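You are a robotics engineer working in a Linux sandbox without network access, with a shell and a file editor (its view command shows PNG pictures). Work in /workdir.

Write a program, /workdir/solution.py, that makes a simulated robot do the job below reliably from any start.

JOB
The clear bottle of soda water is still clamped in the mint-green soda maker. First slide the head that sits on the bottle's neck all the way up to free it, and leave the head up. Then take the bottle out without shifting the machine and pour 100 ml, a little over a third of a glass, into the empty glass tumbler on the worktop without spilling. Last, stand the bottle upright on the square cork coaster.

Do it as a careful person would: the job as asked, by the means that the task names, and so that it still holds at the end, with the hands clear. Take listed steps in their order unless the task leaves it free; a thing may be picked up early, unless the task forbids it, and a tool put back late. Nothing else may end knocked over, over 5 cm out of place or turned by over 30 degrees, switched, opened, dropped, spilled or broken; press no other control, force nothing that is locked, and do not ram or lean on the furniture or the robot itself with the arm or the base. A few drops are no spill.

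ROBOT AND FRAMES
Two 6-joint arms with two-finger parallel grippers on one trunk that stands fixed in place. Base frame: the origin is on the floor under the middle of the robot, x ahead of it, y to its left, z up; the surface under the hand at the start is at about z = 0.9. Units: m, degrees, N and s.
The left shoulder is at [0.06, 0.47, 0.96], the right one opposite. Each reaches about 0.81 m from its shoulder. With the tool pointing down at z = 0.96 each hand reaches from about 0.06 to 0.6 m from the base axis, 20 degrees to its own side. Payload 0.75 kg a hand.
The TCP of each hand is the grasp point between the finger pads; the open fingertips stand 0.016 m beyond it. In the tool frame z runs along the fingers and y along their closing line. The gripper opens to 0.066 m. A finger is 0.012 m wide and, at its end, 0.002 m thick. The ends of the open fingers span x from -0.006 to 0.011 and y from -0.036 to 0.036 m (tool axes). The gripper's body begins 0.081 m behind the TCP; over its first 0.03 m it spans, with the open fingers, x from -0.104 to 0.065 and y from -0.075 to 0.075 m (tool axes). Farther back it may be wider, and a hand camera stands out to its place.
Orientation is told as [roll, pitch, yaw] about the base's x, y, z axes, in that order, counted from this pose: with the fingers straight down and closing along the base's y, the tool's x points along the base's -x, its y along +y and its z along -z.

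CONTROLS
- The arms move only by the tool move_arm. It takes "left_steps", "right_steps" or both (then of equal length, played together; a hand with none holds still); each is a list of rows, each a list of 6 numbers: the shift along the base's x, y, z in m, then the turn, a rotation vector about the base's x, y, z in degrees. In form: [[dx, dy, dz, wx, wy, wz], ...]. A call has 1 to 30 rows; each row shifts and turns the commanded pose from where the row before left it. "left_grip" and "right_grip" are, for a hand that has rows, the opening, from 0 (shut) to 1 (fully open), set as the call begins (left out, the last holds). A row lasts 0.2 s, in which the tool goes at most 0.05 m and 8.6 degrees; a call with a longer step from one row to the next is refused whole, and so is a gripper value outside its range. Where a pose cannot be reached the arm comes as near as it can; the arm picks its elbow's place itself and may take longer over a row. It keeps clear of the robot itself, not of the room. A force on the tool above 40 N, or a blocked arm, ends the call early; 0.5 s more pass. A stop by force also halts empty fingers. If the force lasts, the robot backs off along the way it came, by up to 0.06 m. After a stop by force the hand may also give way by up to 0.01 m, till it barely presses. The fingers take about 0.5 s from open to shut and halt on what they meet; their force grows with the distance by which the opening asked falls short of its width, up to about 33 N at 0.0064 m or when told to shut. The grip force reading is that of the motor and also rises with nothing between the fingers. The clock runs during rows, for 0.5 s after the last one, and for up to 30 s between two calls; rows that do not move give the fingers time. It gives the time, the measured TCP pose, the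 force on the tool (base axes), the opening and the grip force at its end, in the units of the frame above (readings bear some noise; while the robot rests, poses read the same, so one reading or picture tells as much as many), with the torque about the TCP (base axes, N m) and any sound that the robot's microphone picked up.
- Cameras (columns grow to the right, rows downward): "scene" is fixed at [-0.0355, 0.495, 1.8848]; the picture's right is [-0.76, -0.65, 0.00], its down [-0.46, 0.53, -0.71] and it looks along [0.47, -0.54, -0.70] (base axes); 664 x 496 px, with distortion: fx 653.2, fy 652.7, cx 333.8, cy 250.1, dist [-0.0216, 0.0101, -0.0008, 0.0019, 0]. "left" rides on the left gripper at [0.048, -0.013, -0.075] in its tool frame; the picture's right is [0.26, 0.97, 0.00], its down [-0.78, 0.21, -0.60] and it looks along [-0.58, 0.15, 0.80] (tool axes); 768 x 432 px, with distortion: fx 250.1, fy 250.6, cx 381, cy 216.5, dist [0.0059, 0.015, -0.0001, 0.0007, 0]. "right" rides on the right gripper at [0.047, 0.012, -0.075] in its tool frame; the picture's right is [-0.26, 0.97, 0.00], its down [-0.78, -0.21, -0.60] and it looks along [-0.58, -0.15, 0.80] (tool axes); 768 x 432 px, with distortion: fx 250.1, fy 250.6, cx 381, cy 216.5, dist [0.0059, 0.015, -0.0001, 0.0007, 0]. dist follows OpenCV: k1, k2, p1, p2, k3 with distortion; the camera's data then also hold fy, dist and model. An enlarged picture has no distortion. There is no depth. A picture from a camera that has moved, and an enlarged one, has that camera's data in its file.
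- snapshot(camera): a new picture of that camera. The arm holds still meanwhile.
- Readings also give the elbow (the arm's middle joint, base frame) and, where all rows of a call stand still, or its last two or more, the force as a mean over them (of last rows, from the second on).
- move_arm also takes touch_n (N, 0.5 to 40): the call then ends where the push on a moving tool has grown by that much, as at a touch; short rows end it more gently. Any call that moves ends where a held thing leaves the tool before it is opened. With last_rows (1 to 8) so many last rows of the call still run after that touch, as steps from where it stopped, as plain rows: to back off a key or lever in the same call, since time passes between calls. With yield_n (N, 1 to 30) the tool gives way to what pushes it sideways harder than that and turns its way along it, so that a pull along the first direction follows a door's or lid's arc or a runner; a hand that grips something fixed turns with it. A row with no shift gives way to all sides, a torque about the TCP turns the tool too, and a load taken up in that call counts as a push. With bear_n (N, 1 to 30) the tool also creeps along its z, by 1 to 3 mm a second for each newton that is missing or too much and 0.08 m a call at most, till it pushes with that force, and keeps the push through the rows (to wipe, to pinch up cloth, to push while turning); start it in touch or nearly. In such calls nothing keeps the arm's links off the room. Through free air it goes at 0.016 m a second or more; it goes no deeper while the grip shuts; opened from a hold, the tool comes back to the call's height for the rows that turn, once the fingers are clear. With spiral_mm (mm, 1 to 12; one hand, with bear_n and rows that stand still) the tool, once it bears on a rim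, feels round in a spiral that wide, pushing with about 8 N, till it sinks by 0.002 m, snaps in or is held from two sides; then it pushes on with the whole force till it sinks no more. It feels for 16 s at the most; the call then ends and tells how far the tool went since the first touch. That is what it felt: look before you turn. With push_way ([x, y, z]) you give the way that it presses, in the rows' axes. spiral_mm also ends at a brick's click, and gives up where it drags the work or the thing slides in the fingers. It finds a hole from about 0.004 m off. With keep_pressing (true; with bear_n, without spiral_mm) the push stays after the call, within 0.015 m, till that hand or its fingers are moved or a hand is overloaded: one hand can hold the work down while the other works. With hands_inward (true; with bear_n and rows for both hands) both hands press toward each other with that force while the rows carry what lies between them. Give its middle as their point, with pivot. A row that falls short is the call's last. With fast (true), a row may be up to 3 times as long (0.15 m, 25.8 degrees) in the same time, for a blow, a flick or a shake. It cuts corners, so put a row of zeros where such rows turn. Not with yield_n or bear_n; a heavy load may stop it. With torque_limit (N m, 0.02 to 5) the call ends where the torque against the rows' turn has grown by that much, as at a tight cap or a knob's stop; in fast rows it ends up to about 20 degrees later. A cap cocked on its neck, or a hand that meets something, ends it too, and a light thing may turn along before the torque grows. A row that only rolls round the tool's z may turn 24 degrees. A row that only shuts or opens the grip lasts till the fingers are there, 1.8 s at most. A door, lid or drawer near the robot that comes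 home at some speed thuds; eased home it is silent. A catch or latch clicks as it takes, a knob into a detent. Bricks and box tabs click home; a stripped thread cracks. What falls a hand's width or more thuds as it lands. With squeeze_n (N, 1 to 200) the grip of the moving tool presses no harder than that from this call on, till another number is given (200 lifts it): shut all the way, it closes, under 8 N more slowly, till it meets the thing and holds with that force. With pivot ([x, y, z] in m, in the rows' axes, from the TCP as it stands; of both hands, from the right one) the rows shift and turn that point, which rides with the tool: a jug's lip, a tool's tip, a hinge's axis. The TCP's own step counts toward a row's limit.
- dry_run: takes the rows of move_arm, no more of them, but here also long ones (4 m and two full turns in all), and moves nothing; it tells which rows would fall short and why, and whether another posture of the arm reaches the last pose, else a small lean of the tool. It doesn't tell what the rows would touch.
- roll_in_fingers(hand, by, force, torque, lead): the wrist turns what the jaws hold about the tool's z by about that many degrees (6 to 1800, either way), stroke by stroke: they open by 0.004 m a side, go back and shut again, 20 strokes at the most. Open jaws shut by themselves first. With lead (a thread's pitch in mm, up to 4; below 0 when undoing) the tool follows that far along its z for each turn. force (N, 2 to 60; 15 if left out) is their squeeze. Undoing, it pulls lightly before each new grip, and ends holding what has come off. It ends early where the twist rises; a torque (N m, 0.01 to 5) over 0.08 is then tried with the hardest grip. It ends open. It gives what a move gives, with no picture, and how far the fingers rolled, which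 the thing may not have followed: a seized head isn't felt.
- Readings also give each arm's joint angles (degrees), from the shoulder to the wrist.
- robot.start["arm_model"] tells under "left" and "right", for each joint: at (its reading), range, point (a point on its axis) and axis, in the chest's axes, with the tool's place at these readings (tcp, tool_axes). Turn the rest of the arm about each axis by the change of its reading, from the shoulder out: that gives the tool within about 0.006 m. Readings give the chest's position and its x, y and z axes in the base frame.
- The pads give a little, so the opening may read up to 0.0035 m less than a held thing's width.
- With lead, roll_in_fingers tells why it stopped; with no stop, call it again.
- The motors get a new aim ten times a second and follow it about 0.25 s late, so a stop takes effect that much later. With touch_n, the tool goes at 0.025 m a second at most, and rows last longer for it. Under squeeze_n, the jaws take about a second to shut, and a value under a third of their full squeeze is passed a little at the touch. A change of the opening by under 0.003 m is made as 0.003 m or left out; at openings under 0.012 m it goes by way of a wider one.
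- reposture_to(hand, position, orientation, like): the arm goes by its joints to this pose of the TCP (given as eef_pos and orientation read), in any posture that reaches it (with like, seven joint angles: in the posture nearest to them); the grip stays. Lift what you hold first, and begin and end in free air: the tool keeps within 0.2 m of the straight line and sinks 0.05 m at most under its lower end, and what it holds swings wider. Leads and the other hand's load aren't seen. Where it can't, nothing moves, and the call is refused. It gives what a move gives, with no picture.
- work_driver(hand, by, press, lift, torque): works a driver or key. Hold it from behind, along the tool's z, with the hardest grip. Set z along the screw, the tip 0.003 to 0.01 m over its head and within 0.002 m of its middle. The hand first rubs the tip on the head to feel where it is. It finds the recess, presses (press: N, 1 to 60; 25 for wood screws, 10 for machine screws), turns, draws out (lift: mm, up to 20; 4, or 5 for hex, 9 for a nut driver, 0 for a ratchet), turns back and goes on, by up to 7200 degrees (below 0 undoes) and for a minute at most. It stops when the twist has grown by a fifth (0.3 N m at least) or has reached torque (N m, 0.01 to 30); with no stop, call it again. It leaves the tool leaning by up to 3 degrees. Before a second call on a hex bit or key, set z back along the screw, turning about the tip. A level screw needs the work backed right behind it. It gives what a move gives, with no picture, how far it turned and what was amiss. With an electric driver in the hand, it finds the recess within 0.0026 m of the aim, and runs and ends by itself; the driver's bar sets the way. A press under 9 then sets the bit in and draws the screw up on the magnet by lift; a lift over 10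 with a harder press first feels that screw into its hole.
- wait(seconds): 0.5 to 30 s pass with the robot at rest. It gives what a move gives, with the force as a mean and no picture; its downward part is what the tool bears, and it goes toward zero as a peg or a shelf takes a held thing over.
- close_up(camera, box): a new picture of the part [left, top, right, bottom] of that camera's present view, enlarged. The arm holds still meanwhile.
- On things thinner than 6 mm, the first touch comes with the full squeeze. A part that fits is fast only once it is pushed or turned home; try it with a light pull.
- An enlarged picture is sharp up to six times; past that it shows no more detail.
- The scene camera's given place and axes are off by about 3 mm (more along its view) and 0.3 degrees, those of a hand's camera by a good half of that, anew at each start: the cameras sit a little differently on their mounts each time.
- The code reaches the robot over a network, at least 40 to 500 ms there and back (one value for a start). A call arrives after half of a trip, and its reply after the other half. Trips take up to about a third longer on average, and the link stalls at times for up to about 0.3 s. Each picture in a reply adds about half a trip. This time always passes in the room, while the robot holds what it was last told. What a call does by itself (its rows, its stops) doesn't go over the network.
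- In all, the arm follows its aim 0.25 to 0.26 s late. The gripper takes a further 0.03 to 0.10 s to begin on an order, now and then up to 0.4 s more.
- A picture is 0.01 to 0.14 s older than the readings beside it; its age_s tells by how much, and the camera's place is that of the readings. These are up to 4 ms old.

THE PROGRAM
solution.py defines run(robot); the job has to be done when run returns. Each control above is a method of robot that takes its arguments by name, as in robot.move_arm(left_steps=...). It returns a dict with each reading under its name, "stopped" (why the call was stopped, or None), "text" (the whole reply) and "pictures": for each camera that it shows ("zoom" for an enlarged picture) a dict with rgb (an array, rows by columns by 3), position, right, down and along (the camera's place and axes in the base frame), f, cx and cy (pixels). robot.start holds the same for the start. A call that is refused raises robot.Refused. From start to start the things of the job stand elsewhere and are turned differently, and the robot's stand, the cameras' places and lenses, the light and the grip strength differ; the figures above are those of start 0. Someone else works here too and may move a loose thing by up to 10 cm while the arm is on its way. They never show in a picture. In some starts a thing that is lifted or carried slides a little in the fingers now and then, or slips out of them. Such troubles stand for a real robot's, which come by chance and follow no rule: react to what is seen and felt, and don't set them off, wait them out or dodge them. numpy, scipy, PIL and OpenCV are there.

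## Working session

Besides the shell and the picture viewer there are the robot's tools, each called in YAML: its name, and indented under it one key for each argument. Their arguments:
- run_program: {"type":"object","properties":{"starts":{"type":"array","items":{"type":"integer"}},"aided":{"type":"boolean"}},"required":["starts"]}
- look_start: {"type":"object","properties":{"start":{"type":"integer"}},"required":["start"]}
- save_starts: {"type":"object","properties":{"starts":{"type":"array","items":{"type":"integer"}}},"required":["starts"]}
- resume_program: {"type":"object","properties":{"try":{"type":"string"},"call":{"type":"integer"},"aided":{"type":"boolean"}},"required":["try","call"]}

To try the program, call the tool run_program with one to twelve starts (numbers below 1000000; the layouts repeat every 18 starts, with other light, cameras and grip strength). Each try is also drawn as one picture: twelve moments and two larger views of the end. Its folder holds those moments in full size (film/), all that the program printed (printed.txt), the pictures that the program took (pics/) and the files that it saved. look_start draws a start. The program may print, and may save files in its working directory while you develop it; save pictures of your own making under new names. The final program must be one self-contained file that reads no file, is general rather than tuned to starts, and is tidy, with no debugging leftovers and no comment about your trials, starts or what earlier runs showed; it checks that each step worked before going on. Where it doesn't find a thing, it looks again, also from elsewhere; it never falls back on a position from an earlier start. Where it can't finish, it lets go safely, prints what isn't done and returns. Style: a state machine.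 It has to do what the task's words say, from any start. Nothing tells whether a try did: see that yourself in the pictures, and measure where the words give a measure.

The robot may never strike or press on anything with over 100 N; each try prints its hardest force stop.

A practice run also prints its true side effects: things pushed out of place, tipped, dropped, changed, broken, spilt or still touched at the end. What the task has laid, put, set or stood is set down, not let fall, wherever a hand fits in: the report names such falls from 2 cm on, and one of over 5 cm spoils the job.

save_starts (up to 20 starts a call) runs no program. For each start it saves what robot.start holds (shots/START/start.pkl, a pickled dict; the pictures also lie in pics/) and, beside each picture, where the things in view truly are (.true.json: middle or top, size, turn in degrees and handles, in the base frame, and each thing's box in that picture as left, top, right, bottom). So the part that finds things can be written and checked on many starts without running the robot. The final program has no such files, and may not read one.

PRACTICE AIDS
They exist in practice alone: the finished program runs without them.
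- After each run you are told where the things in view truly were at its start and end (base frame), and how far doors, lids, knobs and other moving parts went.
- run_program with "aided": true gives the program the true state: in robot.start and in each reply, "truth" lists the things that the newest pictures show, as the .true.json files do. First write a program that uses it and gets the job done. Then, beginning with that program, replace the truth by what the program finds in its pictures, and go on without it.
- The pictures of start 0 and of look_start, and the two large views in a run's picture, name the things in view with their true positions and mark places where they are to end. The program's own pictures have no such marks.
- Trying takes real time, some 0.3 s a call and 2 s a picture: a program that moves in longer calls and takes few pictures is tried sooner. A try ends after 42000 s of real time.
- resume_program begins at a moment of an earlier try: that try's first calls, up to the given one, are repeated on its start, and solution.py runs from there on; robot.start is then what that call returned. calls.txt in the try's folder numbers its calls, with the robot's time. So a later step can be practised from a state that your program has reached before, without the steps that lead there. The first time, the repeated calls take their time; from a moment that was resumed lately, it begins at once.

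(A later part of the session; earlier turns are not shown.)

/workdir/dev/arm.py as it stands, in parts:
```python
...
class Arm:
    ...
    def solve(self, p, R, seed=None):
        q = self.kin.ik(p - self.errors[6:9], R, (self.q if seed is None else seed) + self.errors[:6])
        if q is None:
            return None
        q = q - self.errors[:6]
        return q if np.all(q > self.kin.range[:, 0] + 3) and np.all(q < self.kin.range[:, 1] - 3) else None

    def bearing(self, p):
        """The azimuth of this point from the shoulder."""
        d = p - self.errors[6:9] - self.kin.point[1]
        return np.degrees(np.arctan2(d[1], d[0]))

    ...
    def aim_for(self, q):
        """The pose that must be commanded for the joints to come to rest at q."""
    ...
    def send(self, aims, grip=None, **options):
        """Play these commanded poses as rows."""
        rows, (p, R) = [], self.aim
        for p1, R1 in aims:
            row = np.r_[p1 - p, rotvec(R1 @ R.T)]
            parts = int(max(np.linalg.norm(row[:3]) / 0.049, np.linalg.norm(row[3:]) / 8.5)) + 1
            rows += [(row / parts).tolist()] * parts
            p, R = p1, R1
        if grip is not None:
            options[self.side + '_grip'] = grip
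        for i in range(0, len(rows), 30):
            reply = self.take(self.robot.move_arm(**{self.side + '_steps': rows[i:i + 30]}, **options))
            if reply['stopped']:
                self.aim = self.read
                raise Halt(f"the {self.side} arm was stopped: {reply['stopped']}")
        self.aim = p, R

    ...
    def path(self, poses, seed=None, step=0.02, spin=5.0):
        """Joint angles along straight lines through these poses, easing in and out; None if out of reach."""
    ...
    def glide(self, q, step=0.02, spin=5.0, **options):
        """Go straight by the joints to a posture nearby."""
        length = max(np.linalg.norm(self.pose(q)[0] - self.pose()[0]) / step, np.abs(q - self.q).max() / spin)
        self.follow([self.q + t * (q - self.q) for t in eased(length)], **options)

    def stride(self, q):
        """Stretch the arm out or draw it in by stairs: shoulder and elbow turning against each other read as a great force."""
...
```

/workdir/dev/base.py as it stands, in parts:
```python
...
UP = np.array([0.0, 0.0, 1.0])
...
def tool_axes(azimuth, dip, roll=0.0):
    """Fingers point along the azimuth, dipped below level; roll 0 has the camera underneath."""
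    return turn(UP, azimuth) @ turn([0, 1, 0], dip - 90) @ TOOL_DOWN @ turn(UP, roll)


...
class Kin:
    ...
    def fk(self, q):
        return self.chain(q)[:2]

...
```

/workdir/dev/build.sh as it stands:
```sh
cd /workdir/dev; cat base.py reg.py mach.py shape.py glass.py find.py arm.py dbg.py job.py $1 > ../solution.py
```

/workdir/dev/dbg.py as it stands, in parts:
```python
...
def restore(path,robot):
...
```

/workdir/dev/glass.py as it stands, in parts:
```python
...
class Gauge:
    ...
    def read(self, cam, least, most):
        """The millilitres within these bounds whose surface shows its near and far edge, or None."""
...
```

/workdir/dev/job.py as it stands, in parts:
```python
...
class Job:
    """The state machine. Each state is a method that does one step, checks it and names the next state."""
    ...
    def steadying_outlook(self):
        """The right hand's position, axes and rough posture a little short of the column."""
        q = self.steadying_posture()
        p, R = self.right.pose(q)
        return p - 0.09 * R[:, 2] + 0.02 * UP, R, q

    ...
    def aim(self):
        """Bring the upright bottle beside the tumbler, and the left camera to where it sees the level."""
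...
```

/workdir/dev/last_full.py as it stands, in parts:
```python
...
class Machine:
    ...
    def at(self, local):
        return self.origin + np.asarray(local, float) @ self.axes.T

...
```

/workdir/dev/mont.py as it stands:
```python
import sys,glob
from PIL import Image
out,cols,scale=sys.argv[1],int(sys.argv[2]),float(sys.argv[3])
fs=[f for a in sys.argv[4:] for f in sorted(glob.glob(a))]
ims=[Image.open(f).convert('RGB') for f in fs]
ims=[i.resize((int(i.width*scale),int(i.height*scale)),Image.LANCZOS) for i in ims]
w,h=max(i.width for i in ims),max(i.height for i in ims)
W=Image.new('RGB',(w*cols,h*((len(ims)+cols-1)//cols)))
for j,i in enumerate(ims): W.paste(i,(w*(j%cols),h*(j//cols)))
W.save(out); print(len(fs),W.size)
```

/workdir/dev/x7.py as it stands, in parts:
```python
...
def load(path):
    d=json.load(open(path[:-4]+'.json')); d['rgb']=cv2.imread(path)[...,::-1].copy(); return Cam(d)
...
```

View /tmp/g.png

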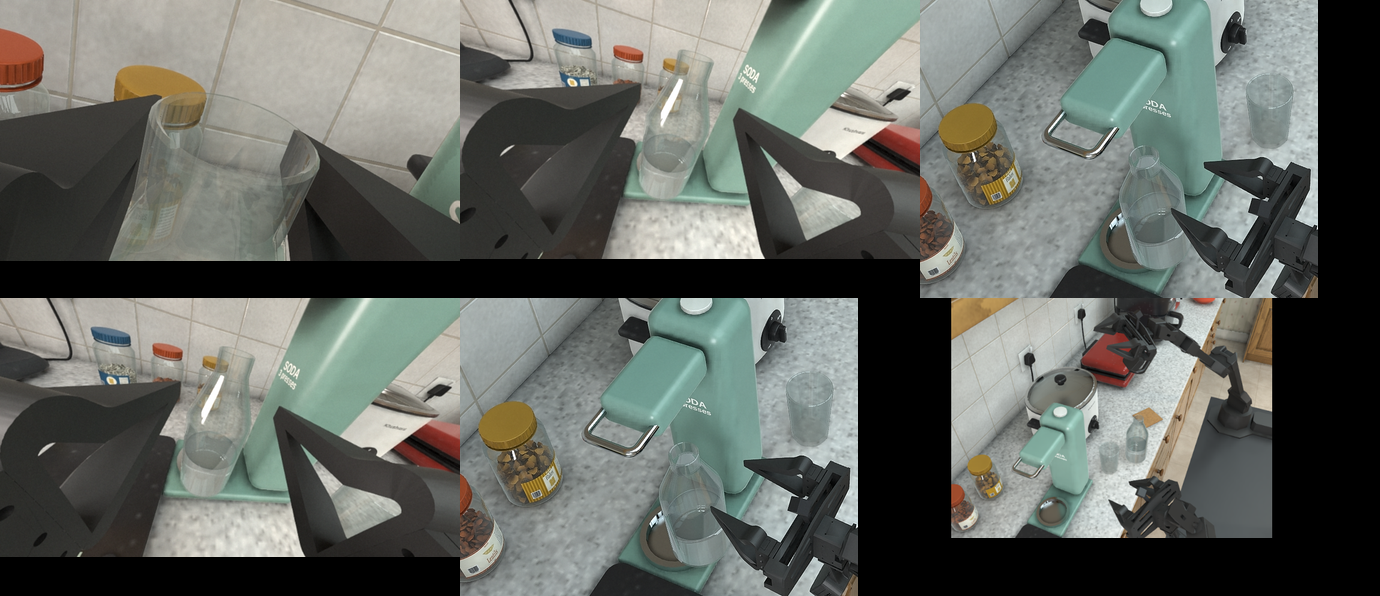

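```bash
cd /workdir; sed -n '/== recover call 50/,/^machine/p' runs/033_start2000/log.txt | sed -e 's/ head=.*//; s/  */ /g' | cut -c1-170; grep '^Rabove\|^Ron\|^Rpress\|^calib' runs/033_start2000/log.txt | sed -e 's/ head=.*//; s/  */ /g' | cut -c1-190; python3 - <<'E'
import json,glob,numpy as np
for f in sorted(glob.glob('/workdir/runs/031_start2000/pics/*_right.json')):
    j=json.load(open(f)); print(f[-14:],np.round(j['position'],3),np.round(j['along'],2),np.round(j['down'],2))
E
sed -n 100,134p runs/031_start2000/calls.txt | sed 's/ s / /; s/move_arm/m/' | tr '\n' ';'; python3 dev/mont.py /tmp/g.png 4 0.5 'runs/031_start2000/film/0[4-9]*.png' 'runs/031_start2000/film/1*.png'; ls runs/031_start2000/film
```

```text
== recover call 50 wall 177
== check_head call 50 wall 177
Rback: t=107.4 p=[0.4252 0.0442 1.4224] q=[ 54. 34. 13. 1. 33. 165.] gap=0.0 F=[-3. -3. -1.]
head_lift [0.5128 0.2704 0.749 0.0553] [ 5 128 77] [(np.float64(0.0101), np.int64(1)), (np.float64(0.0202), np.int64(1)), (np.float64(0.0549), np.int64(75)), (np.float64(
== take_out call 56 wall 188
machine [0.5125 0.271 0.6476 0.055 ] [104 126 33]
calibration [ 0.3 0.3 0. -2.3 -0.6 1.5] [ 0.6 0.1 -0.3 -1.3 -0.6 1.9] [69, 87, 25] [65, 66]
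Rabove: t=56.6 p=[0.4714 0.1101 1.253 ] err=[ 2. 0.5 -6.6] rot=[-0.5 0.6 -0.2] q=[ 54. 40. 25. 1. 33. 164.] gap=0.0 F=[4. 6. 9.]
Rabove: t=58.6 p=[0.4676 0.1062 1.268 ] err=[-1.8 -3.4 8.4] rot=[ 1.1 -0.5 -0.2] q=[ 54. 39. 26. 1. 31. 165.] gap=0.0 F=[ 7. 9. 10.]
Rabove: t=61.6 p=[0.4692 0.1096 1.2588] err=[-0.2 0. -0.8] rot=[-0.2 0.1 0. ] q=[ 54. 40. 24. 1. 33. 164.] gap=0.0 F=[-17. -20. -13.]
Ron: t=63.8 p=[0.4744 0.1139 1.2415] err=[-0. -3.1 5. ] rot=[ 0.3 -0.4 -0.2] q=[ 54. 41. 25. 1. 32. 164.] gap=0.0 F=[ 3. 5. 10.]
Rpress: t=66.4 p=[0.4754 0.1142 1.2412] err=[ 1. -2.9 4.7] rot=[ 1. -0.3 -0.2] q=[ 54. 41. 26. 1. 31. 164.] gap=0.0 F=[ -7. -12. 5.]
000_right.json [ 0.254 -0.457  1.234] [ 0.57 -0.15 -0.81] [ 0.78 -0.21  0.59]
010_right.json [ 0.32  -0.305  1.256] [ 0.08  0.46 -0.89] [-0.62 -0.67 -0.4 ]
018_right.json [ 0.257 -0.126  1.252] [ 0.8  -0.27 -0.54] [-0.24 -0.96  0.12]
021_right.json [ 0.386 -0.018  1.327] [ 0.41  0.58 -0.71] [-0.41 -0.58 -0.71]
071_right.json [ 0.382 -0.024  1.45 ] [ 0.51  0.73 -0.45] [-0.26 -0.37 -0.89]
098_right.json [ 0.382 -0.024  1.451] [ 0.51  0.73 -0.45] [-0.26 -0.37 -0.89]
126_right.json [ 0.388 -0.015  1.438] [ 0.51  0.72 -0.47] [-0.27 -0.38 -0.88]
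100 171.6 m;101 172.5 m;102 172.6 snapshot;103 175.7 m;104 176.6 m;105 177.6 m;106 178.6 m;107 178.7 snapshot;108 179.4 close_up;109 182.7 m;110 183.6 m;111 184.6 m;112 185.6 m;113 186.6 m;114 188.6 m;115 188.7 close_up;116 191.4 m;117 191.4 close_up;118 195.4 m;119 196.9 m;120 198.4 m;121 199.9 m;122 201.3 m;123 202.8 m;124 204.3 m;125 204.3 close_up;126 212.1 m;127 213.1 m;128 213.2 close_up;129 215.6 m;130 217.0 m;131 218.8 m;132 221.0 m;133 225.8 m;8 (1280, 400)
00_0s.png
01_15s.png
02_29s.png
03_49s.png
04_67s.png
05_85s.png
06_96s.png
07_119s.png
08_144s.png
09_171s.png
10_195s.png
11_226s.png
```

```bash
cd /workdir; cat > dev/e9.py <<'E'
def run(robot):
    job,state=restore('/workdir/runs/033_start2000/state_50_check_head.pkl',robot)
    R=job.right; f=robot.move_arm
    print('read',R.read[0],'fk',R.kin.fk(R.q)[0],'aim',R.aim[0],'aim_for',R.aim_for(R.q)[0],R.trim,R.way,R.load)
    print(robot.start['text'][:900]); print([k for k in robot.start])
    class W(Counted):
        def move_arm(s,**k):
            r=f(**k); s.last=r; print('>>',len(k['right_steps']),np.sum(k['right_steps'],0).round(3),r['stopped'],r['right_joint angles'],r['text'][:420].replace('\n',' | ')); return r
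    R.robot=W(robot)
    R.stride(R.solve(*job.steadying_outlook()))
E
sh dev/build.sh e9.py; sed -n 47,52p runs/033_start2000/calls.txt; cat > dev/y2.py <<'E'
import sys; sys.path.insert(0,'/workdir'); from solution import *
class Rb: pass
rb=Rb(); rb.start=pickle.load(open('/workdir/shots/0/start.pkl','rb')); J=Job(rb); r=J.right
for x in (.511,.561):
  for y in (.165,.215,.265):
    J.machine=Machine(x,y,0); tip=J.machine.at([-0.0295,-0.139,0.335]); o=[]
    for dip in range(20,-14,-4):
        R=tool_axes(r.bearing(tip),dip,166); q=r.solve(tip-0.016*R[:,2],R,np.array([50,40,50,0,30,160.]))
        o.append('%d:%s'%(dip,'-' if q is None else '%.0f/%.0f'%(q[2],q[4])))
    print(x,y,*o)
E
python3 dev/y2.py
```

```text
47 96.4 s move_arm
48 97.4 s move_arm
49 99.8 s move_arm
50 102.3 s move_arm
51 105.0 s move_arm
52 105.8 s move_arm
0.511 0.165 20:52/37 16:58/29 12:64/22 8:68/14 4:72/7 0:75/0 -4:78/-7 -8:80/-13 -12:81/-20
0.511 0.215 20:29/47 16:40/36 12:48/27 8:53/19 4:58/12 0:62/5 -4:65/-2 -8:67/-9 -12:69/-15
0.511 0.265 20:- 16:- 12:- 8:28/30 4:37/20 0:43/12 -4:47/5 -8:50/-2 -12:52/-9
0.561 0.165 20:33/45 16:43/35 12:50/26 8:56/18 4:60/11 0:64/4 -4:67/-3 -8:69/-10 -12:71/-16
0.561 0.215 20:- 16:- 12:24/38 8:36/27 4:43/18 0:48/10 -4:51/3 -8:54/-4 -12:56/-10
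0.561 0.265 20:- 16:- 12:- 8:- 4:- 0:- -4:21/16 -8:29/7 -12:33/-0
```

resume_program:
  try: "033_start2000"
  call: 50
  aided: true

```text
start 2000: the program ran to its end; ended at 107 s after 4 calls; force stops 1, the hardest at 40 N; side effects: none; picture: runs/034_start2000/film.png
truly, at the start (base frame, m): soda maker head middle [0.511, 0.25, 1.139], slid to 0.055 (shut 0.0, open 0.055); soda bottle middle [0.511, 0.265, 1.01], turned 90.0 degrees; tumbler middle [0.428, 0.03, 0.95], turned -2.0 degrees; cork coaster middle [0.389, -0.271, 0.902], turned 58.0 degrees; kitchen scale tare button middle [0.374, 0.355, 0.919], slid to -0.0 (shut 0.0, open 0.002); kitchen scale middle [0.46, 0.41, 0.909], turned -90.0 degrees; sandwich press switch middle [0.529, -0.66, 0.928], turned to -7.0 degrees (shut -7.0, open 7.0); sandwich press plate middle [0.643, -0.55, 0.993], turned to -0.0 degrees (shut 0.0, open 100.0); soda gas button middle [0.511, 0.15, 1.234], slid to -0.0 (shut 0.0, open 0.003); soda maker middle [0.511, 0.215, 1.065], turned -180.0 degrees; stand mixer beater middle [0.55, 0.8, 1.031], turned to 0.0 degrees (shut 0.0, open 180.0); mixer bowl middle [0.55, 0.782, 1.016], turned -90.0 degrees; sandwich press middle [0.666, -0.55, 0.934], turned -90.0 degrees
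truly, at the end (base frame, m): soda maker head middle [0.511, 0.252, 1.194], slid to 0.0 (shut 0.0, open 0.055); soda bottle middle [0.511, 0.267, 1.01], turned 91.0 degrees; tumbler middle [0.428, 0.03, 0.95], turned -2.0 degrees; cork coaster middle [0.389, -0.271, 0.902], turned 58.0 degrees; soda gas button middle [0.512, 0.152, 1.234], slid to -0.0 (shut 0.0, open 0.003); soda maker middle [0.511, 0.217, 1.065], turned -179.0 degrees; kitchen scale tare button middle [0.375, 0.356, 0.919], slid to -0.0 (shut 0.0, open 0.002); kitchen scale middle [0.46, 0.412, 0.909], turned -89.0 degrees; lid middle [0.75, 0.27, 1.034], turned -90.0 degrees; lid middle [0.75, 0.39, 1.034], turned -90.0 degrees; flakes jar middle [0.75, 0.27, 0.969], turned -90.0 degrees; slow cooker heat dial middle [0.543, -0.1, 0.952], turned to 210.0 degrees (shut 210.0, open 0.0); slow cooker lid middle [0.673, -0.1, 1.105], turned -90.0 degrees; napkin drawer middle [0.498, 0.19, 0.749], slid to 0.0 (shut 0.0, open 0.35); lentils jar middle [0.75, 0.39, 0.969], turned -90.0 degrees
truly, parts that move: soda maker head slides from 0 (shut) to 55 (open) mm: 55 at the start, -0 to 55 on the way, 0 at the end; kitchen scale tare button slides from 0 (shut) to 2 (open) mm: -0 at the start, -0 to -0 on the way, -0 at the end; sandwich press switch turns from -7 (shut) to 7 (open) degrees: -7 at the start, -7 to -7 on the way, -7 at the end; sandwich press plate turns from 0 (shut) to 100 (open) degrees: -0 at the start, -0 to -0 on the way, -0 at the end; soda gas button slides from 0 (shut) to 3 (open) mm: -0 at the start, -0 to -0 on the way, -0 at the end; stand mixer beater turns from 0 (shut) to 180 (open) degrees: 0 at the start, 0 to 0 on the way, 0 at the end; slow cooker heat dial turns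 from 210 (shut) to 0 (open) degrees: 210 at the start, 210 to 210 on the way, 210 at the end; napkin drawer slides from 0 (shut) to 350 (open) mm: 0 at the start, 0 to 0 on the way, 0 at the end
ht_eef_pos', 'right_orientation', 'right_contact_force', 'right_ft_torque', 'right_finger_gap', 'right_gripper_force', 'right_joint angles', 'right_elbow', "right joints allow a turn about the tool's z of", 'chest position', 'chest axes', 'stops so far', 'stopped in row 8 (right hand)', 'truth', 'pictures', 'arm_model']
>> 13 [ -0.066  -0.091   0.212  17.18  -12.546  -0.041] None [54.0, 35.8, 0.0, 12.1, 0.9, 34.0, 164.5] time_s: 105.0 | left_eef_pos: [0.4093, 0.2431, 1.1686] | left_orientation: [-106.7, 0.4, 80.9] | left_contact_force: [0.2, 2.5, 0.8] | left_ft_torque: [0.14, 0.2, -0.21] | left_finger_gap: 0.0661 | left_gripper_force: 0.0 | left_joint angles: [50.9, -11.8, 0.0, 132.8, -133.9, 62.4, -129.8] | left_elbow: [0.0579, 0.473, 1.2659] | right_eef_pos: [0.4371, 0.052, 1.3978] | right_orientation: [118.9, 73.2, -7.6] | right_contact_force: [3.6, 4.
>> 11 [  0.036   0.05   -0.157 -14.553  10.752   0.014] None [54.0, 36.4, 0.0, 11.8, 0.9, 33.7, 164.4] time_s: 105.8 | left_eef_pos: [0.4093, 0.2431, 1.1687] | left_orientation: [-106.7, 0.4, 80.9] | left_contact_force: [0.0, 2.6, 0.9] | left_ft_torque: [0.17, 0.16, -0.17] | left_finger_gap: 0.0661 | left_gripper_force: 0.1 | left_joint angles: [50.9, -11.8, 0.0, 132.8, -133.9, 62.4, -129.8] | left_elbow: [0.058, 0.472, 1.266] | right_eef_pos: [0.4391, 0.055, 1.394] | right_orientation: [118.8, 73.2, -7.7] | right_contact_force: [2.0, 2.3,
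>> 12 [-0.059 -0.081  0.16  13.653 -9.885  0.072] None [54.0, 35.9, 0.0, 12.5, 0.9, 33.1, 164.4] time_s: 106.5 | left_eef_pos: [0.4093, 0.2431, 1.1687] | left_orientation: [-106.7, 0.4, 80.9] | left_contact_force: [0.0, 1.6, 1.1] | left_ft_torque: [0.14, 0.17, -0.2] | left_finger_gap: 0.0661 | left_gripper_force: 0.0 | left_joint angles: [50.9, -11.8, 0.0, 132.8, -133.9, 62.4, -129.8] | left_elbow: [0.058, 0.472, 1.266] | right_eef_pos: [0.4384, 0.0539, 1.3964] | right_orientation: [120.0, 73.0, -6.6] | right_contact_force: [-0.8, 0.
>> 14 [  0.028   0.039  -0.149 -13.357   9.641  -0.017] None [54.0, 35.8, 0.0, 12.4, 0.9, 33.0, 164.4] time_s: 107.3 | left_eef_pos: [0.4093, 0.243, 1.1687] | left_orientation: [-106.7, 0.4, 80.9] | left_contact_force: [-0.8, 2.4, 0.4] | left_ft_torque: [0.15, 0.17, -0.18] | left_finger_gap: 0.0661 | left_gripper_force: 0.0 | left_joint angles: [50.9, -11.8, 0.0, 132.8, -133.9, 62.4, -129.8] | left_elbow: [0.058, 0.472, 1.266] | right_eef_pos: [0.4377, 0.0527, 1.3988] | right_orientation: [121.0, 72.8, -5.6] | right_contact_force: [-2.3, -
```

```bash
cd /workdir; cp dev/sol_031.py solution.py; head -c 3000 runs/034_start2000/printed.txt
```

```text
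read [0.4776 0.1093 1.2387] fk [0.4775 0.1094 1.2386] aim [0.4776 0.1093 1.2387] aim_for [0.4704 0.0991 1.2735] [[-0.0504  1.3333 -2.5     0.0976  0.5719  0.2439]
 [-0.0276  0.98   -1.1907 -0.0225  1.8013 -0.3104]] [ 0. -1.  0.  0.  0.  0.] 0.0
time_s: 102.3
left_eef_pos: [0.4093, 0.2431, 1.1685]
left_orientation: [-106.7, 0.4, 80.9]
left_contact_force: [0.4, 2.4, 0.9]
left_ft_torque: [0.19, 0.24, -0.28]
left_finger_gap: 0.0661
left_gripper_force: 0.0
left_joint angles: [50.9, -11.8, 0.0, 132.9, -133.9, 62.3, -129.8]
left_elbow: [0.0579, 0.473, 1.2659]
right_eef_pos: [0.4777, 0.1094, 1.2385]
right_orientation: [61.2, 73.7, -63.1]
right_contact_force: [4.8, 8.0, 6.0]
right_ft_torque: [-0.19, 0.07, -0.04]
right_finger_gap: 0.0
right_gripper_force: 0.0
right_joint angles: [54.0, 40.2, 0.0, 27.3, 1.5, 30.2, 164.2]
right_elbow: [0.1999, -0.277, 1.151]
right joints allow a turn about the tool's z of: [10.0, -340.0]
chest position: [-0.0001, -0.0, 0.96]
chest axes: [[1.0, 0.0, 0.0], [0.0, 1.0, 0.0], [0.0, 0.0, 1.0]]
stops so far: 1, the hardest at 40 N
stopped in row 8 (right hand): the force on the tool passed its limit at 40 N (the 
['stopped', 'text', 'time_s', 'left_eef_pos', 'left_orientation', 'left_contact_force', 'left_ft_torque', 'left_finger_gap', 'left_gripper_force', 'left_joint angles', 'left_elbow', 'right_eef_pos', 'right_orientation', 'right_contact_force', 'right_ft_torque', 'right_finger_gap', 'right_gripper_force', 'right_joint angles', 'right_elbow', "right joints allow a turn about the tool's z of", 'chest position', 'chest axes', 'stops so far', 'stopped in row 8 (right hand)', 'truth', 'pictures', 'arm_model']
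>> 13 [ -0.066  -0.091   0.212  17.18  -12.546  -0.041] None [54.0, 35.8, 0.0, 12.1, 0.9, 34.0, 164.5] time_s: 105.0 | left_eef_pos: [0.4093, 0.2431, 1.1686] | left_orientation: [-106.7, 0.4, 80.9] | left_contact_force: [0.2, 2.5, 0.8] | left_ft_torque: [0.14, 0.2, -0.21] | left_finger_gap: 0.0661 | left_gripper_force: 0.0 | left_joint angles: [50.9, -11.8, 0.0, 132.8, -133.9, 62.4, -129.8] | left_elbow: [0.0579, 0.473, 1.2659] | right_eef_pos: [0.4371, 0.052, 1.3978] | right_orientation: [118.9, 73.2, -7.6] | right_contact_force: [3.6, 4.
>> 11 [  0.036   0.05   -0.157 -14.553  10.752   0.014] None [54.0, 36.4, 0.0, 11.8, 0.9, 33.7, 164.4] time_s: 105.8 | left_eef_pos: [0.4093, 0.2431, 1.1687] | left_orientation: [-106.7, 0.4, 80.9] | left_contact_force: [0.0, 2.6, 0.9] | left_ft_torque: [0.17, 0.16, -0.17] | left_finger_gap: 0.0661 | left_gripper_force: 0.1 | left_joint angles: [50.9, -11.8, 0.0, 132.8, -133.9, 62.4, -129.8] | left_elbow: [0.058, 0.472, 1.266] | right_eef_pos: [0.4391, 0.055, 1.394] | right_orientation: [118.8, 73.2, -7.7] | right_contact_force: [2.0, 2.3,
>> 12 [-0.059 -0.081  0.16  13.653 -9.885  0.072] None [54.0, 35.9, 0.0, 12.5, 0.9, 33.1, 164.4] time_s: 106.5 | left_eef_pos: [0.4093, 0.2431, 1.1687] | left_orientation: [-106.7, 0.4, 80.9] | left_contact_force: [0.0, 1.6, 1.1] | left_ft_torque: [0.14,
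```

```bash
cd /workdir; cat > dev/e9.py <<'E'
def run(robot):
    job,state=restore('/workdir/runs/033_start2000/state_50_check_head.pkl',robot)
    R=job.right; f=robot.move_arm
    print(robot.start['text'].split('chest axes')[1][50:])
    class W(Counted):
        def move_arm(s,**k):
            r=f(**k); s.last=r; print('>>',len(k['right_steps']),r['time_s'],np.sum(k['right_steps'],0).round(3),r['right_eef_pos'],r['right_joint angles'],r['text'].split('chest axes')[1][92:].replace('\n',' | ')); return r
    R.robot=W(robot)
    R.robot.move_arm(right_steps=[[0]*6]*3)
    R.robot.move_arm(right_steps=[[0,0,0.01,0,0,0]]*2); R.aim=(R.aim[0]+0.02*UP,R.aim[1])
    q=R.solve(*job.steadying_outlook())
    R.glide(R.q-[0,7,1,0,0,0]); R.glide(R.q+[0,0,15,0,0,0])
    R.robot.move_arm(right_steps=[[0]*6]*3)
    R.robot.move_arm(right_steps=[[-0.005,-0.007,-0.005,0,0,0]]*2)
E
sh dev/build.sh e9.py
```

```text
(no output)
```

resume_program:
  try: "033_start2000"
  call: 50
  aided: true

```text
start 2000: the program crashed; ended at 106 s after 3 calls; force stops 2, the hardest at 40 N; side effects: none; picture: runs/035_start2000/film.png
truly, at the start (base frame, m): soda maker head middle [0.511, 0.25, 1.139], slid to 0.055 (shut 0.0, open 0.055); soda bottle middle [0.511, 0.265, 1.01], turned 90.0 degrees; tumbler middle [0.428, 0.03, 0.95], turned -2.0 degrees; cork coaster middle [0.389, -0.271, 0.902], turned 58.0 degrees; kitchen scale tare button middle [0.374, 0.355, 0.919], slid to -0.0 (shut 0.0, open 0.002); kitchen scale middle [0.46, 0.41, 0.909], turned -90.0 degrees; sandwich press switch middle [0.529, -0.66, 0.928], turned to -7.0 degrees (shut -7.0, open 7.0); sandwich press plate middle [0.643, -0.55, 0.993], turned to -0.0 degrees (shut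 0.0, open 100.0); soda gas button middle [0.511, 0.15, 1.234], slid to -0.0 (shut 0.0, open 0.003); soda maker middle [0.511, 0.215, 1.065], turned -180.0 degrees; stand mixer beater middle [0.55, 0.8, 1.031], turned to 0.0 degrees (shut 0.0, open 180.0); mixer bowl middle [0.55, 0.782, 1.016], turned -90.0 degrees; sandwich press middle [0.666, -0.55, 0.934], turned -90.0 degrees
truly, at the end (base frame, m): soda maker head middle [0.511, 0.252, 1.194], slid to 0.0 (shut 0.0, open 0.055); soda bottle middle [0.511, 0.267, 1.01], turned 91.0 degrees; tumbler middle [0.428, 0.03, 0.95], turned -2.0 degrees; cork coaster middle [0.389, -0.271, 0.902], turned 58.0 degrees; soda gas button middle [0.512, 0.152, 1.234], slid to -0.0 (shut 0.0, open 0.003); soda maker middle [0.511, 0.217, 1.065], turned -179.0 degrees; kitchen scale middle [0.46, 0.412, 0.909], turned -89.0 degrees; slow cooker lid middle [0.673, -0.1, 1.105], turned -90.0 degrees; lid middle [0.75, 0.27, 1.034], turned -90.0 degrees; slow cooker heat dial middle [0.543, -0.1, 0.952], turned to 210.0 degrees (shut 210.0, open 0.0); lid middle [0.75, 0.39, 1.034], turned -90.0 degrees; flakes jar middle [0.75, 0.27, 0.969], turned -90.0 degrees; slow cooker middle [0.673, -0.1, 0.99], turned -90.0 degrees; napkin drawer middle [0.498, 0.19, 0.749], slid to 0.0 (shut 0.0, open 0.35); lentils jar middle [0.75, 0.39, 0.969], turned -90.0 degrees
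truly, parts that move: soda maker head slides from 0 (shut) to 55 (open) mm: 55 at the start, 0 to 55 on the way, 0 at the end; kitchen scale tare button slides from 0 (shut) to 2 (open) mm: -0 at the start, -0 to -0 on the way, -0 at the end; sandwich press switch turns from -7 (shut) to 7 (open) degrees: -7 at the start, -7 to -7 on the way, -7 at the end; sandwich press plate turns from 0 (shut) to 100 (open) degrees: -0 at the start, -0 to -0 on the way, -0 at the end; soda gas button slides from 0 (shut) to 3 (open) mm: -0 at the start, -0 to -0 on the way, -0 at the end; stand mixer beater turns from 0 (shut) to 180 (open) degrees: 0 at the start, 0 to 0 on the way, 0 at the end; slow cooker heat dial turns from 210 (shut) to 0 (open) degrees: 210 at the start, 210 to 210 on the way, 210 at the end; napkin drawer slides from 0 (shut) to 350 (open) mm: 0 at the start, 0 to 0 on the way, 0 at the end
0]]
stops so far: 1, the hardest at 40 N
stopped in row 8 (right hand): the force on the tool passed its limit at 40 N (the readings are from after the stop); the commanded pose is now the measured one
>> 3 103.5 [0 0 0 0 0 0] [0.4777, 0.1094, 1.2385] [54.0, 40.2, 0.0, 27.3, 1.5, 30.2, 164.2] 
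>> 2 104.5 [0.   0.   0.02 0.   0.   0.  ] [0.4751, 0.1064, 1.2578] [54.0, 44.6, 0.0, 15.1, 1.4, 37.5, 164.4] 
>> 9 105.8 [-0.036 -0.05   0.112  9.616 -6.988  0.041] [0.4699, 0.0996, 1.2705] [53.9, 37.2, 0.0, 28.8, 2.3, 28.3, 163.6] topped in row 4 (right hand): the force on the tool passed its limit at 40 N (the readings are from after the stop); the commanded pose is now the measured one
Traceback (most recent call last):
  File "solution.py", line 1612, in run
    R.glide(R.q-[0,7,1,0,0,0]); R.glide(R.q+[0,0,15,0,0,0])
    ~~~~~~~^^^^^^^^^^^^^^^^^^^
  File "solution.py", line 837, in glide
    self.follow([self.q + t * (q - self.q) for t in eased(length)], **options)
    ~~~~~~~~~~~^^^^^^^^^^^^^^^^^^^^^^^^^^^^^^^^^^^^^^^^^^^^^^^^^^^^^^^^^^^^^^^
  File "solution.py", line 799, in follow
    self.send(aims, **options)
    ~~~~~~~~~^^^^^^^^^^^^^^^^^
  File "solution.py", line 789, in send
    raise Halt(f"the {self.side} arm was stopped: {reply['stopped']}")
<run_path>.Halt: the right arm was stopped: stopped in row 4 (right hand): the force on the tool passed its limit at 40 N (the readings are from after the stop); the commanded pose is now the measured one
```

```bash
cd /workdir && wc -l dev/{head,base,reg,mach,shape,glass,find,arm,job,main}.py
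```

```text
    7 dev/head.py
  118 dev/base.py
  104 dev/reg.py
  131 dev/mach.py
   67 dev/shape.py
  159 dev/glass.py
   93 dev/find.py
  214 dev/arm.py
  663 dev/job.py
   12 dev/main.py
 1568 total
```

```bash
cd /workdir && cat dev/head.py dev/arm.py
```

```text
"""Free the soda maker's bottle, pour 100 ml from it into the tumbler and stand it on the coaster.

The job is a state machine (class Job):
survey -> raise_head -> check_head -> take_out -> park -> pick_up -> aim -> pour -> stand -> check.
A step that fails leads to recover and is taken up again from there; too many of them lead to give_up.
Lengths are in metres and angles in degrees. A pose is a pair of a position and a matrix of the tool's axes.
"""


def eased(length):
    """The share of a way that is done after each row, for a way of so many full steps."""
    count = int(length) + 1
    speeds = np.ones(count) if count < 3 else np.r_[0.25, 0.6, np.ones(count - 1), 0.6, 0.25]
    return np.cumsum(speeds) / speeds.sum()


class Arm:
    """One arm, steered in the frame of the scene camera, with its joint errors and friction allowed for."""
    STIFFNESS = np.array([3.2, 3.2, 6.0, 2.0, 2.5, 1.0])    # N m for each degree that a joint is off its aim
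    DRAG = np.array([0.15, 0.45, 0.28, 0.24, 0.22, 0.25])   # degrees by which an unloaded joint trails its aim
    SAG = np.array([0.0, 0.17, 0.13, 0.4, 0.3, 0.0])        # degrees for each N m of the arm's own weight

    def __init__(self, robot, side):
        self.robot, self.side = robot, side
        self.sign = 1 if side == 'left' else -1
        self.kin = Kin(robot.start, side)
        self.errors = np.zeros(15)          # joint offsets (6), base shift, camera shift, camera turn
        self.sightings = []
        self.trim = np.zeros((2, 6))        # learnt lead of each joint, going down and going up
        self.way = np.zeros(6)              # in which direction each joint last moved
        self.load = 0.0                     # N, downward
        self.load_place = np.zeros(3)       # where it acts, in the tool frame
        self.take(robot.start)
        self.aim = self.aim_for(self.q)
        self.camera, self.camera_q = Cam(robot.start['pictures'][side]), self.q
        self.cast = colour_cast(robot.start['pictures'][side])

    def take(self, reply):
        s = self.side
        self.read = np.array(reply[s + '_eef_pos'], float), from_rpy(reply[s + '_orientation'])
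        self.q = np.array(reply[s + '_joint angles'], float)[self.kin.live]
        self.gap = reply[s + '_finger_gap']
        return reply

    # Where the hand truly is

    def pose(self, q=None):
        p, R = self.kin.fk((self.q if q is None else q) + self.errors[:6])
        return p + self.errors[6:9], R

    def solve(self, p, R, seed=None):
        q = self.kin.ik(p - self.errors[6:9], R, (self.q if seed is None else seed) + self.errors[:6])
        if q is None:
            return None
        q = q - self.errors[:6]
        return q if np.all(q > self.kin.range[:, 0] + 3) and np.all(q < self.kin.range[:, 1] - 3) else None

    def bearing(self, p):
        """The azimuth of this point from the shoulder."""
        d = p - self.errors[6:9] - self.kin.point[1]
        return np.degrees(np.arctan2(d[1], d[0]))

    def corrected(self, cam, q, errors):
        (p0, R0), (p1, R1) = self.kin.fk(q), self.kin.fk(q + errors[:6])
        change = R1 @ Rot.from_rotvec(np.radians(errors[12:])).as_matrix() @ R0.T
        place = p1 + change @ (cam.pos - p0) + errors[6:9] + R1 @ errors[9:12]
        return moved(cam, np.r_[place - cam.pos, Rot.from_matrix(change).as_rotvec()])

    def look(self, worktop):
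        """A picture from the hand at its true place; where the worktop shows, it refines the calibration."""
        told = Cam(self.robot.snapshot(camera=self.side)['pictures'][self.side], self.cast)
        found = worktop.locate(self.corrected(told, self.q, self.errors))
        if found is not None:
            self.sightings.append((told, self.q, found[1][::3], found[2][::3]))
            self.calibrate()
        return self.corrected(told, self.q, self.errors)

    def close_up_of(self, point, half):
        """An enlarged picture from the hand that reaches so far above and below this point."""
        cam = self.corrected(self.camera, self.camera_q, self.errors)
        (p0, R0), (p1, R1) = self.pose(self.camera_q), self.pose()
        box = box_around(cam, p0 + R0 @ R1.T @ (point - p1), half)
        told = Cam(self.robot.close_up(camera=self.side, box=box)['pictures']['zoom'], self.cast)
        return self.corrected(told, self.q, self.errors)

    def calibrate(self):
        spread = np.r_[[1.5, 1.5, 1.5, 3, 3, 3], [0.005] * 3, [0.002] * 3, [0.2] * 3]

        def misfit(x):
            terms = [(self.corrected(cam, q, x * spread).project(points) - uv).ravel() * 3 / np.sqrt(len(uv) + 10)
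                     for cam, q, points, uv in self.sightings]
            return np.concatenate(terms + [x])
        self.errors = least_squares(misfit, self.errors / spread).x * spread

    # Moving

    def aim_for(self, q):
        """The pose that must be commanded for the joints to come to rest at q."""
        p, R, points, axes = self.kin.chain(q)

        def torque(force, place, joints=6):
            return np.einsum('ij,ij->i', np.cross(place - points, -force * UP), axes) * (np.arange(6) < joints)
        shoulder, elbow, wrist = points[[1, 2, 4]]
        own = torque(8, (shoulder + elbow) / 2, 2) + torque(7, (elbow + wrist) / 2, 3) + torque(9, 0.6 * wrist + 0.4 * p)
        extra = torque(self.load, p + R @ self.load_place)
        drag = self.DRAG + 0.31 * np.abs(own + extra) / self.STIFFNESS
        trim = (self.trim[0] * (1 - self.way) + self.trim[1] * (1 + self.way)) / 2
        return self.kin.fk(q + self.way * drag - self.SAG * own - extra / self.STIFFNESS + trim)

    def send(self, aims, grip=None, **options):
        """Play these commanded poses as rows."""
        rows, (p, R) = [], self.aim
        for p1, R1 in aims:
            row = np.r_[p1 - p, rotvec(R1 @ R.T)]
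            parts = int(max(np.linalg.norm(row[:3]) / 0.049, np.linalg.norm(row[3:]) / 8.5)) + 1
            rows += [(row / parts).tolist()] * parts
            p, R = p1, R1
        if grip is not None:
            options[self.side + '_grip'] = grip
        for i in range(0, len(rows), 30):
            reply = self.take(self.robot.move_arm(**{self.side + '_steps': rows[i:i + 30]}, **options))
            if reply['stopped']:
                self.aim = self.read
                raise Halt(f"the {self.side} arm was stopped: {reply['stopped']}")
        self.aim = p, R

    def follow(self, path, free=True, **options):
        """Go through these joint angles, one a row; in free air the remaining error is learnt."""
        aims, last, start = [], self.q, self.q
        for q in path:
            self.way = np.where(np.abs(q - last) > (0.02 if aims else 0.12), np.sign(q - last), self.way)
            aims.append(self.aim_for(q))
            last = q
        self.send(aims, **options)
        if free:
            went = (last - start) * self.way > 0.1
            self.trim[(self.way > 0).astype(int), range(6)] += 0.6 * went * np.clip(last - self.q, -1, 1)
            self.trim = np.clip(self.trim, -2.5, 2.5)

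    def path(self, poses, seed=None, step=0.02, spin=5.0):
        """Joint angles along straight lines through these poses, easing in and out; None if out of reach."""
        q = self.q if seed is None else seed
        p, R = self.pose(q)
        knots, lengths = [(p, R)], [0.0]
        for p1, R1 in poses:
            lengths.append(lengths[-1] + 1e-6 + max(np.linalg.norm(p1 - p) / step, np.linalg.norm(rotvec(R1 @ R.T)) / spin))
            knots.append((p1, R1))
            p, R = p1, R1
        path = []
        for s in eased(lengths[-1]) * lengths[-1]:
            i = min(np.searchsorted(lengths, s), len(poses))
            (p0, R0), (p1, R1) = knots[i - 1], knots[i]
            t = (s - lengths[i - 1]) / (lengths[i] - lengths[i - 1])
            q1 = self.solve(p0 + t * (p1 - p0), Rot.from_rotvec(t * np.radians(rotvec(R1 @ R0.T))).as_matrix() @ R0, q)
            if q1 is None or np.abs(q1 - q).max() > 20:
                return None
            path.append(q1)
            q = q1
        return path

    def go(self, *poses, step=0.02, spin=5.0, within=None, **options):
        path = self.path(poses, step=step, spin=spin)
        if path is None:
            raise Halt(f'the {self.side} arm cannot reach that way')
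        self.follow(path, **options)
        if within is not None:
            self.settle(path[-1], within)

    def glide(self, q, step=0.02, spin=5.0, **options):
        """Go straight by the joints to a posture nearby."""
        length = max(np.linalg.norm(self.pose(q)[0] - self.pose()[0]) / step, np.abs(q - self.q).max() / spin)
        self.follow([self.q + t * (q - self.q) for t in eased(length)], **options)

    def stride(self, q):
        """Stretch the arm out or draw it in by stairs: shoulder and elbow turning against each other read as a great force."""
        knots = np.linspace(self.q, q, int(abs(q[2] - self.q[2]) / 18) + 2)
        for begin, end in zip(knots, knots[1:]):
            raised = (begin + end) / 2
            raised[1:3] = np.minimum(begin, end)[1:3] - 1
            self.glide(raised)
            self.glide(end)

    def fold(self):
        """Draw a stretched arm in by one such stair, keeping the hand's axes."""
        R = self.pose()[1]
        for change in ([0, -11, -1, 0, 0, 0], [0, 1, 16, 0, 0, 0]):
            poses = [self.pose(self.q + t * np.array(change)) for t in eased(6)]
            path = [self.solve(p + 0.2 * (R - axes)[:, 2], R) for p, axes in poses]
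            if any(q is None for q in path):
                return
            self.follow(path)

    def assume(self, p, R, like):
        """Glide to this pose, in the posture nearest to the given one."""
        q = self.solve(np.asarray(p, float), R, np.array(like, float))
        if q is None:
            raise Halt(f'the {self.side} arm cannot reach its outlook')
        self.glide(q, step=0.04, spin=7)

    def settle(self, q, within):
        for _ in range(4):
            if np.linalg.norm(self.pose()[0] - self.pose(q)[0]) < within:
                return
            self.follow([q, q])

    def bear(self, q, load, way, rows=5):
        """Stay at q while the load and the joints' leads change over to these."""
        aims, before = [], (self.load, self.way)
        for t in np.linspace(0, 1, rows + 1)[1:]:
            self.load, self.way = before[0] + t * (load - before[0]), before[1] + t * (np.array(way) - before[1])
            aims.append(self.aim_for(q))
        self.send(aims)

    def roll(self, degrees, rate, rest=0):
        """Turn the last joint alone, by so many degrees a row, then keep still for some rows."""
        p, R = self.aim
        aims = [(p, R @ turn(UP, degrees * t)) for t in eased(abs(degrees) / rate)]
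        self.send(aims + aims[-1:] * rest)

    def grip(self, opening, rows=4):
        self.send([self.aim] * rows, grip=opening)
```

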